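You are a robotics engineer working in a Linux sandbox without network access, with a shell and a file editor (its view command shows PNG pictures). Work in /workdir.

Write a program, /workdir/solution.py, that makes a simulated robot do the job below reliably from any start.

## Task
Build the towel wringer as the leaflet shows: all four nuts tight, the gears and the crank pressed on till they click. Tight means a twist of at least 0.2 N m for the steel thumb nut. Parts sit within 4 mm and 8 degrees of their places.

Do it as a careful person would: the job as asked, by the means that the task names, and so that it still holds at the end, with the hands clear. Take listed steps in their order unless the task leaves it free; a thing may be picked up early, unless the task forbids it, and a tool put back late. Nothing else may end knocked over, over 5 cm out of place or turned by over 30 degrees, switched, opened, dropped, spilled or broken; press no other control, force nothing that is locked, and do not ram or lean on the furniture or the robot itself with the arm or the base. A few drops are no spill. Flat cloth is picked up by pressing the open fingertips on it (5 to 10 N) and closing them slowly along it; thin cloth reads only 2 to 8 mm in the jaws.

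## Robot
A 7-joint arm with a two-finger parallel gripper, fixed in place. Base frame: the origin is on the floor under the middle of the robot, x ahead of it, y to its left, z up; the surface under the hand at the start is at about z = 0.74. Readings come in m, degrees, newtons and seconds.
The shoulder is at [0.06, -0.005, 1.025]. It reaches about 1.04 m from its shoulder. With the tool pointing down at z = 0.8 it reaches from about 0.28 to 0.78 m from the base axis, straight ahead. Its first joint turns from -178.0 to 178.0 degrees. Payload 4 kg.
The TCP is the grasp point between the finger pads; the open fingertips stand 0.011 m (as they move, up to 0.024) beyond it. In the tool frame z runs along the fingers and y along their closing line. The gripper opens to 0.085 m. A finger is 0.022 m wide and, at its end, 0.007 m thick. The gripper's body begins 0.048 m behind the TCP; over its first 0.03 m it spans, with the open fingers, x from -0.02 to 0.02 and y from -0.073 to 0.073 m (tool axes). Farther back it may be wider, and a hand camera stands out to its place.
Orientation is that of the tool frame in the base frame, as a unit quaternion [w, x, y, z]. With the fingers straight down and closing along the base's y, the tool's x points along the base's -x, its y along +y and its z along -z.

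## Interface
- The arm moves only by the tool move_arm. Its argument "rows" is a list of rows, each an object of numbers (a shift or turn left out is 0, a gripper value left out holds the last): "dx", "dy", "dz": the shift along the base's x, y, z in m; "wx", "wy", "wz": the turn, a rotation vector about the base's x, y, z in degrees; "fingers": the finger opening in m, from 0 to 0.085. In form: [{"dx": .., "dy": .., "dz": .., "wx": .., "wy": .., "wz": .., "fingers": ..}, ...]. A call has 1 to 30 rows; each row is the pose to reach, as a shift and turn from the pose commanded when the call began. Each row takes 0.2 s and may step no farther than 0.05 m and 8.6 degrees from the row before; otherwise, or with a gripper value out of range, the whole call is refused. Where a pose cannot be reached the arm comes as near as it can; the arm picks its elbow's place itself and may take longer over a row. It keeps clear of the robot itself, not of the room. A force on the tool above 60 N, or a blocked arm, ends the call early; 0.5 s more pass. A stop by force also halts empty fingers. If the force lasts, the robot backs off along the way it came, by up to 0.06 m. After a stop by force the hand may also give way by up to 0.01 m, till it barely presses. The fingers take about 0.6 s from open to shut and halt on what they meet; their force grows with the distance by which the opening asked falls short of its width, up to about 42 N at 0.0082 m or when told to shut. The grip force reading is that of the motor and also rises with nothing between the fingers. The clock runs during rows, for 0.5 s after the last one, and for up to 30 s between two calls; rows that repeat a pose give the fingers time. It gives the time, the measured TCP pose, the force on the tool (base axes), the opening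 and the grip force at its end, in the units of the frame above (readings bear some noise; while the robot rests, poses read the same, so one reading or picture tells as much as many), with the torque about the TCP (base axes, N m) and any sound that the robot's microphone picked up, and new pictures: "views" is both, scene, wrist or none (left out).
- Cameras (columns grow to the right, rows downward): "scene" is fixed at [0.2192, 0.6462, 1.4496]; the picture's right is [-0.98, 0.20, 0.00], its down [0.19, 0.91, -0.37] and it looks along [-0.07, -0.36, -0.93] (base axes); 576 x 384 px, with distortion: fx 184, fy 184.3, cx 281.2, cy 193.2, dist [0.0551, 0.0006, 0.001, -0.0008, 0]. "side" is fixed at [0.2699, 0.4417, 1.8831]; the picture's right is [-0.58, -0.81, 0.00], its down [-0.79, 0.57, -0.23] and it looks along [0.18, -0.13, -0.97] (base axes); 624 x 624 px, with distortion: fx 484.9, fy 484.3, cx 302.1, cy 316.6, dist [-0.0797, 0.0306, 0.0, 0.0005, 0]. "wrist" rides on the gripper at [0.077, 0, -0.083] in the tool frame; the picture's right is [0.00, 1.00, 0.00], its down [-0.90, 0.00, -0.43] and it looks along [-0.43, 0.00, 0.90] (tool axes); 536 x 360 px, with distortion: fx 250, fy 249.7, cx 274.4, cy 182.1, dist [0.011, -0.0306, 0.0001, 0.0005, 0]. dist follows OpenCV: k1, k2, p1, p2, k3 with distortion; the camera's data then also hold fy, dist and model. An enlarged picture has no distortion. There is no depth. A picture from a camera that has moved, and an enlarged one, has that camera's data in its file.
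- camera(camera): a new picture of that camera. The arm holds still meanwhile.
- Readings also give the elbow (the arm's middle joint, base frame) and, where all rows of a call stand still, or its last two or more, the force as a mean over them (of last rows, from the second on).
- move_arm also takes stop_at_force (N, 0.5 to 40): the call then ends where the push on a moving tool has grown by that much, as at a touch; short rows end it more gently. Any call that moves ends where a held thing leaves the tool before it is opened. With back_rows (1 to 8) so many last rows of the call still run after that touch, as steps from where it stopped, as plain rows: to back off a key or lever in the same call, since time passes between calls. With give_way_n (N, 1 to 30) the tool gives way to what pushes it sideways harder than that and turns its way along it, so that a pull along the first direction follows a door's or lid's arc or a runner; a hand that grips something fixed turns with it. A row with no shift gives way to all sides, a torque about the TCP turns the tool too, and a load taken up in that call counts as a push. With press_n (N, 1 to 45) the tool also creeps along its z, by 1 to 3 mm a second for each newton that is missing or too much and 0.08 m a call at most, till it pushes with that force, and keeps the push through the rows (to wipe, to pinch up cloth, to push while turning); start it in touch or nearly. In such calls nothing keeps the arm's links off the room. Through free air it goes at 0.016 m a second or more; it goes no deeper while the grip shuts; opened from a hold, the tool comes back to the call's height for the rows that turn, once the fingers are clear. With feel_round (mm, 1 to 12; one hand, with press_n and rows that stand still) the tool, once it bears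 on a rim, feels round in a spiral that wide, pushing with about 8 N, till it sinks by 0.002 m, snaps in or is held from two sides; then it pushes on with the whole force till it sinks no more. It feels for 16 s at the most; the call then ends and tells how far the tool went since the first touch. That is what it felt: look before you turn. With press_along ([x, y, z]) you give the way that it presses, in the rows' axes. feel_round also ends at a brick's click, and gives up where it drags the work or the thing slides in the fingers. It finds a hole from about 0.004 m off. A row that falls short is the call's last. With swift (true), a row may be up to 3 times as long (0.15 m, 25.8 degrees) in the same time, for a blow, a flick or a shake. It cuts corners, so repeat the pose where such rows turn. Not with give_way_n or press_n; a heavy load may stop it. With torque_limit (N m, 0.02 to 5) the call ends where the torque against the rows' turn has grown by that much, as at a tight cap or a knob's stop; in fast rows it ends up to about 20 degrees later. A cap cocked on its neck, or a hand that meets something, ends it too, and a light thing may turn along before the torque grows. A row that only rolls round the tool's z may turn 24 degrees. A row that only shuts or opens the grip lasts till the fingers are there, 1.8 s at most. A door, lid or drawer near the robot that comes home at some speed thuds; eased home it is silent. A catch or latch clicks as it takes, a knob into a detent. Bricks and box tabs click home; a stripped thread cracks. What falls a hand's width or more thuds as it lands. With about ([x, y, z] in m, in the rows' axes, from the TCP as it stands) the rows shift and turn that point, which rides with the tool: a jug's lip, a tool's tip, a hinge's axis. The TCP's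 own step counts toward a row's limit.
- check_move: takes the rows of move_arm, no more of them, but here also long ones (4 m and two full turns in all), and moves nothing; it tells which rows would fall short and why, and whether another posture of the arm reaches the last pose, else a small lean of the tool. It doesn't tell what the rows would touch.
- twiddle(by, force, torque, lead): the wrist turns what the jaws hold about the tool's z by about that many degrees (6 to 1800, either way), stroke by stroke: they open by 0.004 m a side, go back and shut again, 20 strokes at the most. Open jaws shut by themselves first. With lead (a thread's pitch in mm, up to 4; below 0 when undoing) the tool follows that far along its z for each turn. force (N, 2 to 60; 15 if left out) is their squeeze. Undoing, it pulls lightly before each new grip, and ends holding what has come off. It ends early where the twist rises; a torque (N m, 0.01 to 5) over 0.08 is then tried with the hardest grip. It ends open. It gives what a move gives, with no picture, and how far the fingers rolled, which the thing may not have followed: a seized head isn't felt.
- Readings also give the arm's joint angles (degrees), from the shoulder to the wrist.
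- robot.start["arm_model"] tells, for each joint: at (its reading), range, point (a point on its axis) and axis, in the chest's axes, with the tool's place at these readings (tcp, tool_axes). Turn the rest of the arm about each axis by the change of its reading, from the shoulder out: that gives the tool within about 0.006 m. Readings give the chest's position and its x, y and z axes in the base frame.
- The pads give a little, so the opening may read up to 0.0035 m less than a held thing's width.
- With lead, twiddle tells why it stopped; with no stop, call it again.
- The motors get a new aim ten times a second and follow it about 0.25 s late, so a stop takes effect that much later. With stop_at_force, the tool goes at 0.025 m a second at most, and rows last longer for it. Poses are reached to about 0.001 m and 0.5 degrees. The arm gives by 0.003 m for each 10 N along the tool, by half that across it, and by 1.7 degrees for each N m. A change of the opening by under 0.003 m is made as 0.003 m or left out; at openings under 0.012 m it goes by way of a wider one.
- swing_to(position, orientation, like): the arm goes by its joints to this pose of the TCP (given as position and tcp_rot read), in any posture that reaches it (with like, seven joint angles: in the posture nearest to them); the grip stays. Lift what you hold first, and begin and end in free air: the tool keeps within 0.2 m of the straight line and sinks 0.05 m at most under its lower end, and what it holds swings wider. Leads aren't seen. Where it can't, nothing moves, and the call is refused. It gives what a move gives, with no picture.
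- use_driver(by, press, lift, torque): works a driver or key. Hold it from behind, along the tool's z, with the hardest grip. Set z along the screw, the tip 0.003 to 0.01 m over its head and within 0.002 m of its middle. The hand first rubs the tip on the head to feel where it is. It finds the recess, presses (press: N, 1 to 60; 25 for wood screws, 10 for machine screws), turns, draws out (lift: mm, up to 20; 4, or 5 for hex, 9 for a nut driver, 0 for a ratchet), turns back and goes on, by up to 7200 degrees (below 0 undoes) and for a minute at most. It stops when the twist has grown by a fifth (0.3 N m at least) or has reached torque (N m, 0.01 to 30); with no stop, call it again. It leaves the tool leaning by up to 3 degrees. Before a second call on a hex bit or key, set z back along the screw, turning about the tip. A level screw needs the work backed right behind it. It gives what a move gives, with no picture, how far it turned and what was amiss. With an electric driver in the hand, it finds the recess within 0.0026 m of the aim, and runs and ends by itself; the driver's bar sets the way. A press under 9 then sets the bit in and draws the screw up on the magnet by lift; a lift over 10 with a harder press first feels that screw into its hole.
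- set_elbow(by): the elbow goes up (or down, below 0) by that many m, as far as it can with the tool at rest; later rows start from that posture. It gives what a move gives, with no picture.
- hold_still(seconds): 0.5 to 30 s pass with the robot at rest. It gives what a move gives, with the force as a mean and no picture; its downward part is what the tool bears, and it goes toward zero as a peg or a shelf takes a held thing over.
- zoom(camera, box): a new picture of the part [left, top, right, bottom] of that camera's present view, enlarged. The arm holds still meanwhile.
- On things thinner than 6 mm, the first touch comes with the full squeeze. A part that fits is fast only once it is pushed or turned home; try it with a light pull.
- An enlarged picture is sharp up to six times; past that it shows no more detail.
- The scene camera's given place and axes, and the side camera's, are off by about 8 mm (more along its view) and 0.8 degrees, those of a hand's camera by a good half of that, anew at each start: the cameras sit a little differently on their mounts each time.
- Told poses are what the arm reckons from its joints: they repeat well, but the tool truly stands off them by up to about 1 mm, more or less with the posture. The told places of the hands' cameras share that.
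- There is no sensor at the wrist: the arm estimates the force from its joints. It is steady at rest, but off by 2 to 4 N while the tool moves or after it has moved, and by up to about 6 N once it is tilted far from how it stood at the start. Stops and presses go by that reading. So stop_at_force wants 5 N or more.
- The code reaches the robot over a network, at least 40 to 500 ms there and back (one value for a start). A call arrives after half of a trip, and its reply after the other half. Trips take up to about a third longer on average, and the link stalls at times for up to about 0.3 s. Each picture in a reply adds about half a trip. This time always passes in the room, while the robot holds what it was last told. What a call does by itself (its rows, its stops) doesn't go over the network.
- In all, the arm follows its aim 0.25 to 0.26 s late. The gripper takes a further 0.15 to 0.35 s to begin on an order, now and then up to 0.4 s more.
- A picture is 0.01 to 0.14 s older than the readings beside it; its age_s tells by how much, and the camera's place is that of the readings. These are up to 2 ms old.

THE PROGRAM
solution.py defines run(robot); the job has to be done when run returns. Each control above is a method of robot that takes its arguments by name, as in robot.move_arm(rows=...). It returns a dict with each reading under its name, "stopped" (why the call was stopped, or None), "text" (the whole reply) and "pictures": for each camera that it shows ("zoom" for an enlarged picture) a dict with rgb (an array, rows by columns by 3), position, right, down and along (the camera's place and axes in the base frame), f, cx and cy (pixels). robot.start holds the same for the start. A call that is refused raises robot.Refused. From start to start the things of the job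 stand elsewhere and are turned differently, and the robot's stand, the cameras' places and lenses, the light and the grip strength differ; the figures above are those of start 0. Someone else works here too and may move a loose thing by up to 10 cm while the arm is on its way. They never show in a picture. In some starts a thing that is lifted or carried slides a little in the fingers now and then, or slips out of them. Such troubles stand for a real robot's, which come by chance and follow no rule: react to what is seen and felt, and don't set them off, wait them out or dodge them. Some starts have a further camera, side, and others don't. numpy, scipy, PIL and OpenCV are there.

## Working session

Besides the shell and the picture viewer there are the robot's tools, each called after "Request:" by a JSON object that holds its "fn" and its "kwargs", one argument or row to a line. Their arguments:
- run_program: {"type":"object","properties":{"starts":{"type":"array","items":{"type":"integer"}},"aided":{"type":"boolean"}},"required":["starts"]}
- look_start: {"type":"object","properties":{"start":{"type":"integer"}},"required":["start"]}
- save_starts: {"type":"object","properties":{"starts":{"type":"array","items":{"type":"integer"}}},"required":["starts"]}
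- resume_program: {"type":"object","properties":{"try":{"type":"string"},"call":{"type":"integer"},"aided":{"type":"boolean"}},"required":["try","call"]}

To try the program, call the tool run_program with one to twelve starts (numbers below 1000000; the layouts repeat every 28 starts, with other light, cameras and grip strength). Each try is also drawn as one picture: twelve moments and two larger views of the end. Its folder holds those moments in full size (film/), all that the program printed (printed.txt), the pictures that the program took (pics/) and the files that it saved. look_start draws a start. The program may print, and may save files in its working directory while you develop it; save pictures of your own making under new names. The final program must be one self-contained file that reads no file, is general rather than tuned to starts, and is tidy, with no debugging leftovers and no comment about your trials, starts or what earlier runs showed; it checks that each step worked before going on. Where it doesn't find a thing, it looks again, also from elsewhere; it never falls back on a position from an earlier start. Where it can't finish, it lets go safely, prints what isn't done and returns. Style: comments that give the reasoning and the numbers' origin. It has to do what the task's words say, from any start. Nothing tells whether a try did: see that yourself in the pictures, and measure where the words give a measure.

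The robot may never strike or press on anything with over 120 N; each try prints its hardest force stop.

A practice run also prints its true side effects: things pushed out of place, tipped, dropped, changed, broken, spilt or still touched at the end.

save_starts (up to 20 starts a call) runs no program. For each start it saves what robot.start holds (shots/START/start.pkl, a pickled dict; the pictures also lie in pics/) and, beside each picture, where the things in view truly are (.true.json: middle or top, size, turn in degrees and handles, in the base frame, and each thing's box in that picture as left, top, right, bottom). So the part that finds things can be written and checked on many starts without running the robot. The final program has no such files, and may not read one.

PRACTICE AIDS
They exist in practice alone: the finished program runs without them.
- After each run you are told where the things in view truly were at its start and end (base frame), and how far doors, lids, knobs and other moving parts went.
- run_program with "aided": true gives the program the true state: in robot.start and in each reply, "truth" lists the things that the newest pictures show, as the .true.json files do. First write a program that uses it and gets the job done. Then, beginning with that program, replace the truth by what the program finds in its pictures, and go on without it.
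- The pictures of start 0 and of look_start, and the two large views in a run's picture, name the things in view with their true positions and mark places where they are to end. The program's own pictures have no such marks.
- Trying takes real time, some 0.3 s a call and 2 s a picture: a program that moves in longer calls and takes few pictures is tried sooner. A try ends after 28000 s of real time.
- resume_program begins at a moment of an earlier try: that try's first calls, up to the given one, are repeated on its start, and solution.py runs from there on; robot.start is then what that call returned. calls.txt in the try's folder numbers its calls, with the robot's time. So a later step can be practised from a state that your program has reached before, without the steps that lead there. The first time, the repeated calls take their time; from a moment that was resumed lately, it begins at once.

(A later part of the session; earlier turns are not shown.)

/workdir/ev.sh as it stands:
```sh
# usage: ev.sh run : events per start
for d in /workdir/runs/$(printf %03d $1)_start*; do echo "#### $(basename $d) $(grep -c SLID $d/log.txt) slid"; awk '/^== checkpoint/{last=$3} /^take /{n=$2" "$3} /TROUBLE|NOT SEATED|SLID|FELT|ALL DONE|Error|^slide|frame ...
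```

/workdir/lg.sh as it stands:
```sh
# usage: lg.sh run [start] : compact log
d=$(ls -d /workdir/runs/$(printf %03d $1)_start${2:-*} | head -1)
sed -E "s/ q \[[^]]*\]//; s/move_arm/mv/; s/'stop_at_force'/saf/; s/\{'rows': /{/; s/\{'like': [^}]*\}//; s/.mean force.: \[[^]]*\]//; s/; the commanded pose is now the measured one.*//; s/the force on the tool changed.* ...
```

Request:
{"fn": "run_program", "kwargs": {
  "starts": [84,85,86,88,89,91,92,93,94,95,96,97],
  "aided": true
}}

```text
start 84: the program ran to its end; ended at 2011 s after 837 calls; force stops 0; side effects: none; picture: runs/034_start84/film.png
truly, at the start (base frame, m): wringer frame middle [0.519, 0.271, 0.841], turned -86.0 degrees; drip pan middle [0.367, 0.27, 0.751], turned -93.0 degrees; bearing block middle [0.701, 0.202, 0.753], turned -109.0 degrees; pressure saddle middle [0.469, -0.231, 0.752], turned -8.0 degrees; coil spring middle [0.813, 0.032, 0.753], turned -100.0 degrees; bearing block middle [0.567, -0.269, 0.753], turned 157.0 degrees; pressure saddle middle [0.545, -0.018, 0.752], turned -16.0 degrees; coil spring middle [0.44, -0.183, 0.753], turned 49.0 degrees; lower roller middle [0.4, 0.602, 0.768], turned 166.0 degrees; upper roller middle [0.48, 0.591, 0.768], turned 166.0 degrees; feed board middle [0.581, 0.591, 0.762], turned -93.0 degrees; feed board middle [0.657, 0.587, 0.762], turned -93.0 degrees; bridge middle [0.665, -0.05, 0.762], turned -90.0 degrees; steel thumb nut middle [0.46, -0.055, 0.747], turned 31.0 degrees; steel thumb nut middle [0.724, 0.028, 0.747], turned 6.0 degrees; steel thumb nut middle [0.411, 0.021, 0.747], turned 117.0 degrees
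truly, at the end (base frame, m): wringer frame middle [0.519, 0.271, 0.841], turned -86.0 degrees; drip pan middle [0.52, 0.271, 0.763], turned 94.0 degrees; bearing block middle [0.512, 0.371, 0.818], turned -86.0 degrees; pressure saddle middle [0.512, 0.371, 0.89], turned 94.0 degrees; coil spring middle [0.512, 0.371, 0.905], turned -107.0 degrees; bearing block middle [0.526, 0.171, 0.818], turned -86.0 degrees; pressure saddle middle [0.526, 0.171, 0.89], turned -86.0 degrees; coil spring middle [0.526, 0.171, 0.905], turned 124.0 degrees; lower roller middle [0.52, 0.257, 0.823], turned -176.0 degrees; upper roller middle [0.52, 0.266, 0.866], turned -176.0 degrees; feed board middle [0.586, 0.276, 0.839], turned -86.0 degrees; feed board middle [0.454, 0.266, 0.839], turned -86.0 degrees; bridge middle [0.52, 0.27, 0.924], turned 94.0 degrees; steel thumb nut middle [0.54, 0.372, 0.935], turned 25.0 degrees; steel thumb nut middle [0.554, 0.173, 0.935], turned -20.0 degrees; steel thumb nut middle [0.484, 0.368, 0.935], turned 108.0 degrees

start 85: the program ran to its end; ended at 2275 s after 807 calls; force stops 0; side effects: none; picture: runs/034_start85/film.png
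truly, at the start (base frame, m): wringer frame middle [0.653, 0.197, 0.841], turned -100.0 degrees; drip pan middle [0.443, 0.13, 0.751], turned 92.0 degrees; bearing block middle [0.447, -0.086, 0.753], turned 38.0 degrees; pressure saddle middle [0.544, -0.209, 0.752], turned -74.0 degrees; coil spring middle [0.505, 0.118, 0.753], turned 175.0 degrees; bearing block middle [0.525, -0.165, 0.753], turned -99.0 degrees; pressure saddle middle [0.718, -0.267, 0.752], turned -70.0 degrees; coil spring middle [0.36, -0.096, 0.753], turned 146.0 degrees; lower roller middle [0.436, 0.471, 0.768], turned -177.0 degrees; upper roller middle [0.516, 0.483, 0.768], turned -178.0 degrees; feed board middle [0.656, 0.473, 0.762], turned -72.0 degrees; feed board middle [0.728, 0.497, 0.762], turned -72.0 degrees; bridge middle [0.675, -0.105, 0.762], turned -86.0 degrees; steel thumb nut middle [0.496, -0.02, 0.747], turned -152.0 degrees; steel thumb nut middle [0.558, -0.016, 0.747], turned -68.0 degrees; steel thumb nut middle [0.509, -0.086, 0.747], turned -120.0 degrees
truly, at the end (base frame, m): wringer frame middle [0.621, 0.209, 0.841], turned -83.0 degrees; drip pan middle [0.62, 0.21, 0.763], turned -83.0 degrees; bearing block middle [0.633, 0.11, 0.818], turned 97.0 degrees; pressure saddle middle [0.633, 0.11, 0.89], turned -83.0 degrees; coil spring middle [0.61, 0.309, 0.905], turned 21.0 degrees; bearing block middle [0.609, 0.309, 0.818], turned -83.0 degrees; pressure saddle middle [0.61, 0.309, 0.89], turned -83.0 degrees; coil spring middle [0.633, 0.11, 0.905], turned 153.0 degrees; lower roller middle [0.622, 0.195, 0.823], turned -173.0 degrees; upper roller middle [0.622, 0.205, 0.866], turned -173.0 degrees; feed board middle [0.687, 0.218, 0.839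], turned -83.0 degrees; feed board middle [0.556, 0.201, 0.839], turned -84.0 degrees; bridge middle [0.622, 0.208, 0.924], turned 97.0 degrees; steel thumb nut middle [0.582, 0.305, 0.935], turned -157.0 degrees; steel thumb nut middle [0.661, 0.113, 0.935], turned -50.0 degrees; steel thumb nut middle [0.605, 0.106, 0.935], turned -107.0 degrees

start 86: the program ran to its end; ended at 1568 s after 665 calls; force stops 0; side effects: none; picture: runs/034_start86/film.png
truly, at the start (base frame, m): wringer frame middle [0.301, 0.555, 0.841], turned -45.0 degrees; drip pan middle [0.199, 0.414, 0.751], turned 160.0 degrees; bearing block middle [0.717, 0.194, 0.753], turned -61.0 degrees; pressure saddle middle [0.558, 0.214, 0.752], turned -8.0 degrees; coil spring middle [0.5, 0.386, 0.753], turned -23.0 degrees; bearing block middle [0.399, 0.415, 0.753], turned -123.0 degrees; pressure saddle middle [0.78, 0.331, 0.752], turned 167.0 degrees; coil spring middle [0.307, 0.256, 0.753], turned -116.0 degrees; lower roller middle [-0.004, 0.651, 0.768], turned -146.0 degrees; upper roller middle [0.058, 0.702, 0.768], turned -147.0 degrees; feed board middle [0.138, 0.823, 0.762], turned -63.0 degrees; feed board middle [0.206, 0.857, 0.762], turned -63.0 degrees; bridge middle [0.6, 0.456, 0.762], turned -53.0 degrees; steel thumb nut middle [0.426, 0.631, 0.747], turned 48.0 degrees; steel thumb nut middle [0.469, 0.428, 0.747], turned -69.0 degrees; steel thumb nut middle [0.6, 0.275, 0.747], turned -35.0 degrees
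truly, at the end (base frame, m): wringer frame middle [0.281, 0.544, 0.841], turned -34.0 degrees; drip pan middle [0.28, 0.544, 0.763], turned 145.0 degrees; bearing block middle [0.363, 0.487, 0.818], turned -34.0 degrees; pressure saddle middle [0.364, 0.488, 0.89], turned -34.0 degrees; coil spring middle [0.363, 0.487, 0.905], turned 23.0 degrees; bearing block middle [0.198, 0.6, 0.818], turned -34.0 degrees; pressure saddle middle [0.199, 0.601, 0.89], turned 146.0 degrees; coil spring middle [0.198, 0.601, 0.905], turned -82.0 degrees; lower roller middle [0.292, 0.535, 0.823], turned -124.0 degrees; upper roller middle [0.286, 0.542, 0.866], turned -124.0 degrees; feed board middle [0.319, 0.599, 0.839], turned -34.0 degrees; feed board middle [0.244, 0.489, 0.839], turned -34.0 degrees; bridge middle [0.282, 0.544, 0.924], turned -34.0 degrees; steel thumb nut middle [0.426, 0.631, 0.747], turned 48.0 degrees; steel thumb nut middle [0.348, 0.464, 0.935], turned -84.0 degrees; steel thumb nut middle [0.379, 0.51, 0.935], turned -48.0 degrees

start 88: the program ran to its end; ended at 2165 s after 876 calls; force stops 0; side effects: none; picture: runs/034_start88/film.png
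truly, at the start (base frame, m): wringer frame middle [0.655, -0.26, 0.841], turned 28.0 degrees; drip pan middle [0.502, -0.145, 0.751], turned 58.0 degrees; bearing block middle [0.399, -0.387, 0.753], turned -122.0 degrees; pressure saddle middle [0.296, -0.331, 0.752], turned -129.0 degrees; coil spring middle [0.239, -0.497, 0.753], turned 84.0 degrees; bearing block middle [0.206, -0.435, 0.753], turned -148.0 degrees; pressure saddle middle [0.31, -0.661, 0.752], turned -14.0 degrees; coil spring middle [0.404, -0.309, 0.753], turned 96.0 degrees; lower roller middle [0.685, 0.089, 0.768], turned 136.0 degrees; upper roller middle [0.749, 0.04, 0.768], turned 136.0 degrees; feed board middle [0.884, -0.023, 0.762], turned -141.0 degrees; feed board middle [0.932, -0.082, 0.762], turned -141.0 degrees; bridge middle [0.437, -0.554, 0.762], turned -135.0 degrees; steel thumb nut middle [0.344, -0.368, 0.747], turned -140.0 degrees; steel thumb nut middle [0.524, -0.578, 0.747], turned -101.0 degrees; steel thumb nut middle [0.44, -0.26, 0.747], turned -172.0 degrees
truly, at the end (base frame, m): wringer frame middle [0.566, -0.267, 0.841], turned 19.0 degrees; drip pan middle [0.567, -0.267, 0.763], turned 19.0 degrees; bearing block middle [0.472, -0.3, 0.818], turned -161.0 degrees; pressure saddle middle [0.472, -0.3, 0.89], turned -161.0 degrees; coil spring middle [0.471, -0.301, 0.905], turned 153.0 degrees; bearing block middle [0.661, -0.234, 0.818], turned -161.0 degrees; pressure saddle middle [0.66, -0.233, 0.89], turned 20.0 degrees; coil spring middle [0.661, -0.234, 0.905], turned -25.0 degrees; lower roller middle [0.553, -0.272, 0.823], turned 109.0 degrees; upper roller middle [0.561, -0.268, 0.866], turned -71.0 degrees; feed board middle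 [0.588, -0.329, 0.839], turned -160.0 degrees; feed board middle [0.544, -0.206, 0.839], turned -161.0 degrees; bridge middle [0.565, -0.268, 0.924], turned -161.0 degrees; steel thumb nut middle [0.481, -0.327, 0.935], turned -171.0 degrees; steel thumb nut middle [0.669, -0.26, 0.935], turned -133.0 degrees; steel thumb nut middle [0.462, -0.274, 0.935], turned -157.0 degrees

start 89: the program ran to its end; ended at 2427 s after 894 calls; force stops 0; side effects: none; picture: runs/034_start89/film.png
truly, at the start (base frame, m): wringer frame middle [0.397, 0.479, 0.841], turned -75.0 degrees; drip pan middle [0.247, 0.3, 0.751], turned -57.0 degrees; bearing block middle [0.546, 0.233, 0.753], turned -80.0 degrees; pressure saddle middle [0.396, 0.158, 0.752], turned -152.0 degrees; coil spring middle [0.746, 0.093, 0.753], turned -20.0 degrees; bearing block middle [0.749, 0.158, 0.753], turned 163.0 degrees; pressure saddle middle [0.469, 0.167, 0.752], turned -3.0 degrees; coil spring middle [0.572, 0.197, 0.753], turned -41.0 degrees; lower roller middle [0.034, 0.523, 0.768], turned -136.0 degrees; upper roller middle [0.085, 0.585, 0.768], turned -136.0 degrees; feed board middle [0.19, 0.719, 0.762], turned -57.0 degrees; feed board middle [0.254, 0.76, 0.762], turned -57.0 degrees; bridge middle [0.643, 0.313, 0.762], turned -42.0 degrees; steel thumb nut middle [0.439, 0.22, 0.747], turned -121.0 degrees; steel thumb nut middle [0.6, 0.407, 0.747], turned 174.0 degrees; steel thumb nut middle [0.486, 0.293, 0.747], turned -150.0 degrees
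truly, at the end (base frame, m): wringer frame middle [0.374, 0.479, 0.841], turned -64.0 degrees; drip pan middle [0.374, 0.479, 0.763], turned 116.0 degrees; bearing block middle [0.33, 0.569, 0.818], turned -64.0 degrees; pressure saddle middle [0.331, 0.569, 0.89], turned -64.0 degrees; coil spring middle [0.331, 0.569, 0.905], turned 57.0 degrees; bearing block middle [0.418, 0.389, 0.818], turned 116.0 degrees; pressure saddle middle [0.418, 0.389, 0.89], turned -64.0 degrees; coil spring middle [0.418, 0.389, 0.905], turned 16.0 degrees; lower roller middle [0.38, 0.467, 0.823], turned -154.0 degrees; upper roller middle [0.377, 0.476, 0.866], turned -154.0 degrees; feed board middle [0.315, 0.45, 0.839], turned -64.0 degrees; feed board middle [0.434, 0.508, 0.839], turned -64.0 degrees; bridge middle [0.374, 0.479, 0.924], turned 116.0 degrees; steel thumb nut middle [0.356, 0.581, 0.935], turned -117.0 degrees; steel thumb nut middle [0.306, 0.557, 0.935], turned -164.0 degrees; steel thumb nut middle [0.443, 0.401, 0.935], turned -114.0 degrees

start 91: the program ran to its end; ended at 1904 s after 795 calls; force stops 0; side effects: none; picture: runs/034_start91/film.png
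truly, at the start (base frame, m): wringer frame middle [0.618, 0.182, 0.841], turned 138.0 degrees; drip pan middle [0.389, 0.216, 0.751], turned -88.0 degrees; bearing block middle [0.339, -0.212, 0.753], turned 21.0 degrees; pressure saddle middle [0.562, -0.083, 0.752], turned -85.0 degrees; coil spring middle [0.472, -0.124, 0.753], turned 109.0 degrees; bearing block middle [0.734, -0.025, 0.753], turned 6.0 degrees; pressure saddle middle [0.629, -0.003, 0.752], turned 111.0 degrees; coil spring middle [0.381, -0.275, 0.753], turned -33.0 degrees; lower roller middle [0.431, 0.487, 0.768], turned -179.0 degrees; upper roller middle [0.511, 0.496, 0.768], turned -180.0 degrees; feed board middle [0.632, 0.482, 0.762], turned -79.0 degrees; feed board middle [0.707, 0.497, 0.762], turned -79.0 degrees; bridge middle [0.665, -0.15, 0.762], turned -90.0 degrees; steel thumb nut middle [0.396, -0.363, 0.747], turned -149.0 degrees; steel thumb nut middle [0.536, -0.037, 0.747], turned 35.0 degrees; steel thumb nut middle [0.36, -0.16, 0.747], turned 78.0 degrees
truly, at the end (base frame, m): wringer frame middle [0.602, 0.186, 0.841], turned 143.0 degrees; drip pan middle [0.603, 0.186, 0.763], turned -37.0 degrees; bearing block middle [0.523, 0.246, 0.818], turned 143.0 degrees; pressure saddle middle [0.522, 0.246, 0.89], turned -37.0 degrees; coil spring middle [0.522, 0.246, 0.905], turned -179.0 degrees; bearing block middle [0.683, 0.126, 0.818], turned 143.0 degrees; pressure saddle middle [0.682, 0.126, 0.89], turned 143.0 degrees; coil spring middle [0.683, 0.126, 0.905], turned 50.0 degrees; lower roller middle [0.592, 0.195, 0.823], turned 53.0 degrees; upper roller middle [0.598, 0.188, 0.866], turned 53.0 degrees; feed board middle [0.562, 0.133, 0.839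], turned 143.0 degrees; feed board middle [0.642, 0.239, 0.839], turned 143.0 degrees; bridge middle [0.602, 0.186, 0.924], turned -37.0 degrees; steel thumb nut middle [0.505, 0.224, 0.935], turned -102.0 degrees; steel thumb nut middle [0.539, 0.268, 0.935], turned 35.0 degrees; steel thumb nut middle [0.699, 0.149, 0.935], turned 116.0 degrees

start 92: the program ran to its end; ended at 3376 s after 1620 calls; force stops 0; side effects: none; picture: runs/034_start92/film.png
truly, at the start (base frame, m): wringer frame middle [0.583, 0.232, 0.841], turned -90.0 degrees; drip pan middle [0.32, 0.301, 0.751], turned 83.0 degrees; bearing block middle [0.505, -0.008, 0.753], turned -30.0 degrees; pressure saddle middle [0.461, 0.108, 0.752], turned -125.0 degrees; coil spring middle [0.499, -0.08, 0.753], turned -110.0 degrees; bearing block middle [0.63, -0.244, 0.753], turned -103.0 degrees; pressure saddle middle [0.387, -0.059, 0.752], turned 144.0 degrees; coil spring middle [0.312, 0.132, 0.753], turned -93.0 degrees; lower roller middle [0.379, 0.546, 0.768], turned -178.0 degrees; upper roller middle [0.459, 0.557, 0.768], turned -179.0 degrees; feed board middle [0.574, 0.578, 0.762], turned -66.0 degrees; feed board middle [0.644, 0.609, 0.762], turned -66.0 degrees; bridge middle [0.642, -0.051, 0.762], turned -102.0 degrees; steel thumb nut middle [0.453, 0.309, 0.747], turned -158.0 degrees; steel thumb nut middle [0.33, -0.124, 0.747], turned 50.0 degrees; steel thumb nut middle [0.428, -0.219, 0.747], turned -161.0 degrees
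truly, at the end (base frame, m):

start 93: the program ran to its end; ended at 2175 s after 785 calls; force stops 0; side effects: none; picture: runs/034_start93/film.png
truly, at the start (base frame, m): wringer frame middle [0.395, 0.488, 0.841], turned 132.0 degrees; drip pan middle [0.214, 0.384, 0.751], turned -75.0 degrees; bearing block middle [0.514, 0.199, 0.753], turned 159.0 degrees; pressure saddle middle [0.634, 0.028, 0.752], turned -144.0 degrees; coil spring middle [0.792, 0.146, 0.753], turned -63.0 degrees; bearing block middle [0.401, 0.102, 0.753], turned 20.0 degrees; pressure saddle middle [0.46, 0.232, 0.752], turned 123.0 degrees; coil spring middle [0.556, -0.029, 0.753], turned -127.0 degrees; lower roller middle [0.02, 0.581, 0.768], turned -142.0 degrees; upper roller middle [0.078, 0.636, 0.768], turned -143.0 degrees; feed board middle [0.16, 0.696, 0.762], turned -51.0 degrees; feed board middle [0.219, 0.744, 0.762], turned -51.0 degrees; bridge middle [0.682, 0.334, 0.762], turned -48.0 degrees; steel thumb nut middle [0.47, 0.061, 0.747], turned -67.0 degrees; steel thumb nut middle [0.369, 0.327, 0.747], turned -98.0 degrees; steel thumb nut middle [0.541, 0.256, 0.747], turned 27.0 degrees
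truly, at the end (base frame, m): wringer frame middle [0.395, 0.488, 0.841], turned 132.0 degrees; drip pan middle [0.394, 0.488, 0.763], turned 132.0 degrees; bearing block middle [0.462, 0.415, 0.818], turned 132.0 degrees; pressure saddle middle [0.328, 0.563, 0.89], turned 132.0 degrees; coil spring middle [0.328, 0.563, 0.905], turned -15.0 degrees; bearing block middle [0.328, 0.563, 0.818], turned 132.0 degrees; pressure saddle middle [0.462, 0.415, 0.89], turned 132.0 degrees; coil spring middle [0.462, 0.414, 0.905], turned -106.0 degrees; lower roller middle [0.404, 0.478, 0.823], turned -138.0 degrees; upper roller middle [0.399, 0.486, 0.866], turned -138.0 degrees; feed board middle [0.346, 0.445, 0.839], turned -48.0 degrees; feed board middle [0.444, 0.533, 0.839], turned -48.0 degrees; bridge middle [0.396, 0.488, 0.924], turned 132.0 degrees; steel thumb nut middle [0.349, 0.581, 0.935], turned -26.0 degrees; steel thumb nut middle [0.308, 0.544, 0.935], turned 49.0 degrees; steel thumb nut middle [0.441, 0.395, 0.935], turned -6.0 degrees

start 94: the program ran to its end; ended at 916 s after 367 calls; force stops 0; side effects: none; picture: runs/034_start94/film.png
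truly, at the start (base frame, m): wringer frame middle [0.585, 0.282, 0.841], turned -1.0 degrees; drip pan middle [0.367, 0.224, 0.751], turned -86.0 degrees; bearing block middle [0.579, -0.209, 0.753], turned -162.0 degrees; pressure saddle middle [0.756, 0.148, 0.752], turned -27.0 degrees; coil spring middle [0.355, 0.102, 0.753], turned -67.0 degrees; bearing block middle [0.344, -0.064, 0.753], turned -180.0 degrees; pressure saddle middle [0.366, -0.001, 0.752], turned -79.0 degrees; coil spring middle [0.691, 0.116, 0.753], turned 84.0 degrees; lower roller middle [0.393, 0.505, 0.768], turned 179.0 degrees; upper roller middle [0.473, 0.512, 0.768], turned 178.0 degrees; feed board middle [0.693, 0.515, 0.762], turned -82.0 degrees; feed board middle [0.768, 0.525, 0.762], turned -82.0 degrees; bridge middle [0.667, -0.058, 0.762], turned -84.0 degrees; steel thumb nut middle [0.675, -0.223, 0.747], turned -7.0 degrees; steel thumb nut middle [0.483, 0.085, 0.747], turned -39.0 degrees; steel thumb nut middle [0.408, -0.322, 0.747], turned -161.0 degrees
truly, at the end (base frame, m): wringer frame middle [0.566, 0.19, 0.841], turned 55.0 degrees; drip pan middle [0.567, 0.19, 0.763], turned 55.0 degrees; bearing block middle [0.508, 0.108, 0.818], turned -125.0 degrees; pressure saddle middle [0.756, 0.148, 0.752], turned -27.0 degrees; coil spring middle [0.355, 0.102, 0.753], turned -67.0 degrees; bearing block middle [0.624, 0.272, 0.818], turned -125.0 degrees; pressure saddle middle [0.366, -0.001, 0.752], turned -79.0 degrees; coil spring middle [0.691, 0.116, 0.753], turned 84.0 degrees; lower roller middle [0.558, 0.178, 0.823], turned 145.0 degrees; upper roller middle [0.473, 0.512, 0.768], turned 178.0 degrees; feed board middle [0.655, 0.509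, 0.754], turned -82.0 degrees; feed board middle [0.768, 0.525, 0.762], turned -82.0 degrees; bridge middle [0.667, -0.058, 0.762], turned -84.0 degrees; steel thumb nut middle [0.675, -0.223, 0.747], turned -7.0 degrees; steel thumb nut middle [0.451, -0.085, 0.747], turned -61.0 degrees; steel thumb nut middle [0.408, -0.322, 0.747], turned -161.0 degrees

start 95: the program ran to its end; ended at 2159 s after 955 calls; force stops 0; side effects: none; picture: runs/034_start95/film.png
truly, at the start (base frame, m): wringer frame middle [0.594, 0.223, 0.841], turned -1.0 degrees; drip pan middle [0.376, 0.211, 0.751], turned 71.0 degrees; bearing block middle [0.553, -0.177, 0.753], turned -162.0 degrees; pressure saddle middle [0.352, -0.073, 0.752], turned 98.0 degrees; coil spring middle [0.546, 0.091, 0.753], turned 61.0 degrees; bearing block middle [0.712, 0.028, 0.753], turned 55.0 degrees; pressure saddle middle [0.598, 0.099, 0.752], turned 85.0 degrees; coil spring middle [0.369, -0.007, 0.753], turned 28.0 degrees; lower roller middle [0.418, 0.458, 0.768], turned 174.0 degrees; upper roller middle [0.499, 0.458, 0.768], turned 173.0 degrees; feed board middle [0.646, 0.488, 0.762], turned -87.0 degrees; feed board middle [0.722, 0.492, 0.762], turned -87.0 degrees; bridge middle [0.694, -0.135, 0.762], turned -81.0 degrees; steel thumb nut middle [0.359, 0.067, 0.747], turned 43.0 degrees; steel thumb nut middle [0.794, -0.244, 0.747], turned 144.0 degrees; steel thumb nut middle [0.399, -0.278, 0.747], turned 162.0 degrees
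truly, at the end (base frame, m): wringer frame middle [0.574, 0.193, 0.841], turned -17.0 degrees; drip pan middle [0.574, 0.192, 0.763], turned 162.0 degrees; bearing block middle [0.67, 0.163, 0.818], turned -17.0 degrees; pressure saddle middle [0.67, 0.162, 0.89], turned -17.0 degrees; coil spring middle [0.479, 0.223, 0.905], turned 145.0 degrees; bearing block middle [0.479, 0.223, 0.818], turned 163.0 degrees; pressure saddle middle [0.479, 0.222, 0.89], turned -17.0 degrees; coil spring middle [0.67, 0.163, 0.905], turned -75.0 degrees; lower roller middle [0.561, 0.197, 0.823], turned 73.0 degrees; upper roller middle [0.57, 0.193, 0.866], turned 73.0 degrees; feed board middle [0.555, 0.13, 0.839], turned 163.0 degrees; feed board middle [0.595, 0.256, 0.839], turned 163.0 degrees; bridge middle [0.574, 0.192, 0.924], turned -17.0 degrees; steel thumb nut middle [0.661, 0.136, 0.935], turned 4.0 degrees; steel thumb nut middle [0.678, 0.189, 0.935], turned -134.0 degrees; steel thumb nut middle [0.487, 0.249, 0.935], turned -172.0 degrees

start 96: the program ran to its end; ended at 2508 s after 951 calls; force stops 0; side effects: none; picture: runs/034_start96/film.png
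truly, at the start (base frame, m): wringer frame middle [0.335, 0.548, 0.841], turned -130.0 degrees; drip pan middle [0.168, 0.448, 0.751], turned -36.0 degrees; bearing block middle [0.477, 0.28, 0.753], turned 87.0 degrees; pressure saddle middle [0.427, 0.377, 0.752], turned 53.0 degrees; coil spring middle [0.492, 0.428, 0.753], turned 28.0 degrees; bearing block middle [0.522, 0.131, 0.753], turned -43.0 degrees; pressure saddle middle [0.443, 0.172, 0.752], turned 177.0 degrees; coil spring middle [0.256, 0.361, 0.753], turned 36.0 degrees; lower roller middle [0.01, 0.657, 0.768], turned -130.0 degrees; upper roller middle [0.055, 0.724, 0.768], turned -131.0 degrees; feed board middle [0.153, 0.817, 0.762], turned -38.0 degrees; feed board middle [0.2, 0.877, 0.762], turned -38.0 degrees; bridge middle [0.618, 0.408, 0.762], turned -46.0 degrees; steel thumb nut middle [0.728, 0.41, 0.747], turned 20.0 degrees; steel thumb nut middle [0.295, 0.335, 0.747], turned 119.0 degrees; steel thumb nut middle [0.399, 0.306, 0.747], turned -97.0 degrees
truly, at the end (base frame, m): wringer frame middle [0.36, 0.452, 0.841], turned -89.0 degrees; drip pan middle [0.361, 0.453, 0.763], turned -89.0 degrees; bearing block middle [0.362, 0.353, 0.818], turned 91.0 degrees; pressure saddle middle [0.361, 0.353, 0.89], turned -89.0 degrees; coil spring middle [0.358, 0.553, 0.905], turned 65.0 degrees; bearing block middle [0.359, 0.553, 0.818], turned -89.0 degrees; pressure saddle middle [0.358, 0.553, 0.89], turned 91.0 degrees; coil spring middle [0.362, 0.353, 0.905], turned -43.0 degrees; lower roller middle [0.361, 0.439, 0.823], turned -179.0 degrees; upper roller middle [0.359, 0.448, 0.866], turned 1.0 degrees; feed board middle [0.426, 0.453, 0.839], turned -89.0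 degrees; feed board middle [0.294, 0.452, 0.839], turned 91.0 degrees; bridge middle [0.36, 0.452, 0.924], turned -89.0 degrees; steel thumb nut middle [0.33, 0.552, 0.935], turned 67.0 degrees; steel thumb nut middle [0.333, 0.352, 0.935], turned 85.0 degrees; steel thumb nut middle [0.389, 0.353, 0.935], turned -74.0 degrees

start 97: the program ran to its end; ended at 2017 s after 839 calls; force stops 0; side effects: none; picture: runs/034_start97/film.png
truly, at the start (base frame, m): wringer frame middle [0.444, 0.495, 0.841], turned -135.0 degrees; drip pan middle [0.423, 0.233, 0.751], turned -135.0 degrees; bearing block middle [0.664, 0.09, 0.753], turned 129.0 degrees; pressure saddle middle [0.633, 0.439, 0.752], turned -80.0 degrees; coil spring middle [0.569, 0.288, 0.753], turned 15.0 degrees; bearing block middle [0.514, 0.189, 0.753], turned -60.0 degrees; pressure saddle middle [0.476, 0.118, 0.752], turned -86.0 degrees; coil spring middle [0.542, 0.232, 0.753], turned -131.0 degrees; lower roller middle [0.099, 0.529, 0.768], turned -149.0 degrees; upper roller middle [0.163, 0.578, 0.768], turned -150.0 degrees; feed board middle [0.225, 0.672, 0.762], turned -51.0 degrees; feed board middle [0.284, 0.72, 0.762], turned -51.0 degrees; bridge middle [0.747, 0.173, 0.762], turned -43.0 degrees; steel thumb nut middle [0.328, 0.334, 0.747], turned 72.0 degrees; steel thumb nut middle [0.532, 0.081, 0.747], turned -25.0 degrees; steel thumb nut middle [0.768, 0.323, 0.747], turned -115.0 degrees
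truly, at the end (base frame, m): wringer frame middle [0.433, 0.385, 0.841], turned -99.0 degrees; drip pan middle [0.434, 0.386, 0.763], turned -99.0 degrees; bearing block middle [0.417, 0.286, 0.818], turned 81.0 degrees; pressure saddle middle [0.449, 0.484, 0.89], turned -99.0 degrees; coil spring middle [0.418, 0.287, 0.905], turned 37.0 degrees; bearing block middle [0.448, 0.485, 0.818], turned -99.0 degrees; pressure saddle middle [0.417, 0.287, 0.89], turned -99.0 degrees; coil spring middle [0.449, 0.484, 0.905], turned -101.0 degrees; lower roller middle [0.43, 0.372, 0.823], turned 171.0 degrees; upper roller middle [0.433, 0.381, 0.866], turned 171.0 degrees; feed board middle [0.498, 0.375, 0.839], turned -99.0 degrees; feed board middle [0.367, 0.396, 0.839], turned -99.0 degrees; bridge middle [0.432, 0.385, 0.924], turned -99.0 degrees; steel thumb nut middle [0.476, 0.48, 0.935], turned 7.0 degrees; steel thumb nut middle [0.389, 0.291, 0.935], turned -7.0 degrees; steel thumb nut middle [0.421, 0.488, 0.935], turned -66.0 degrees
```

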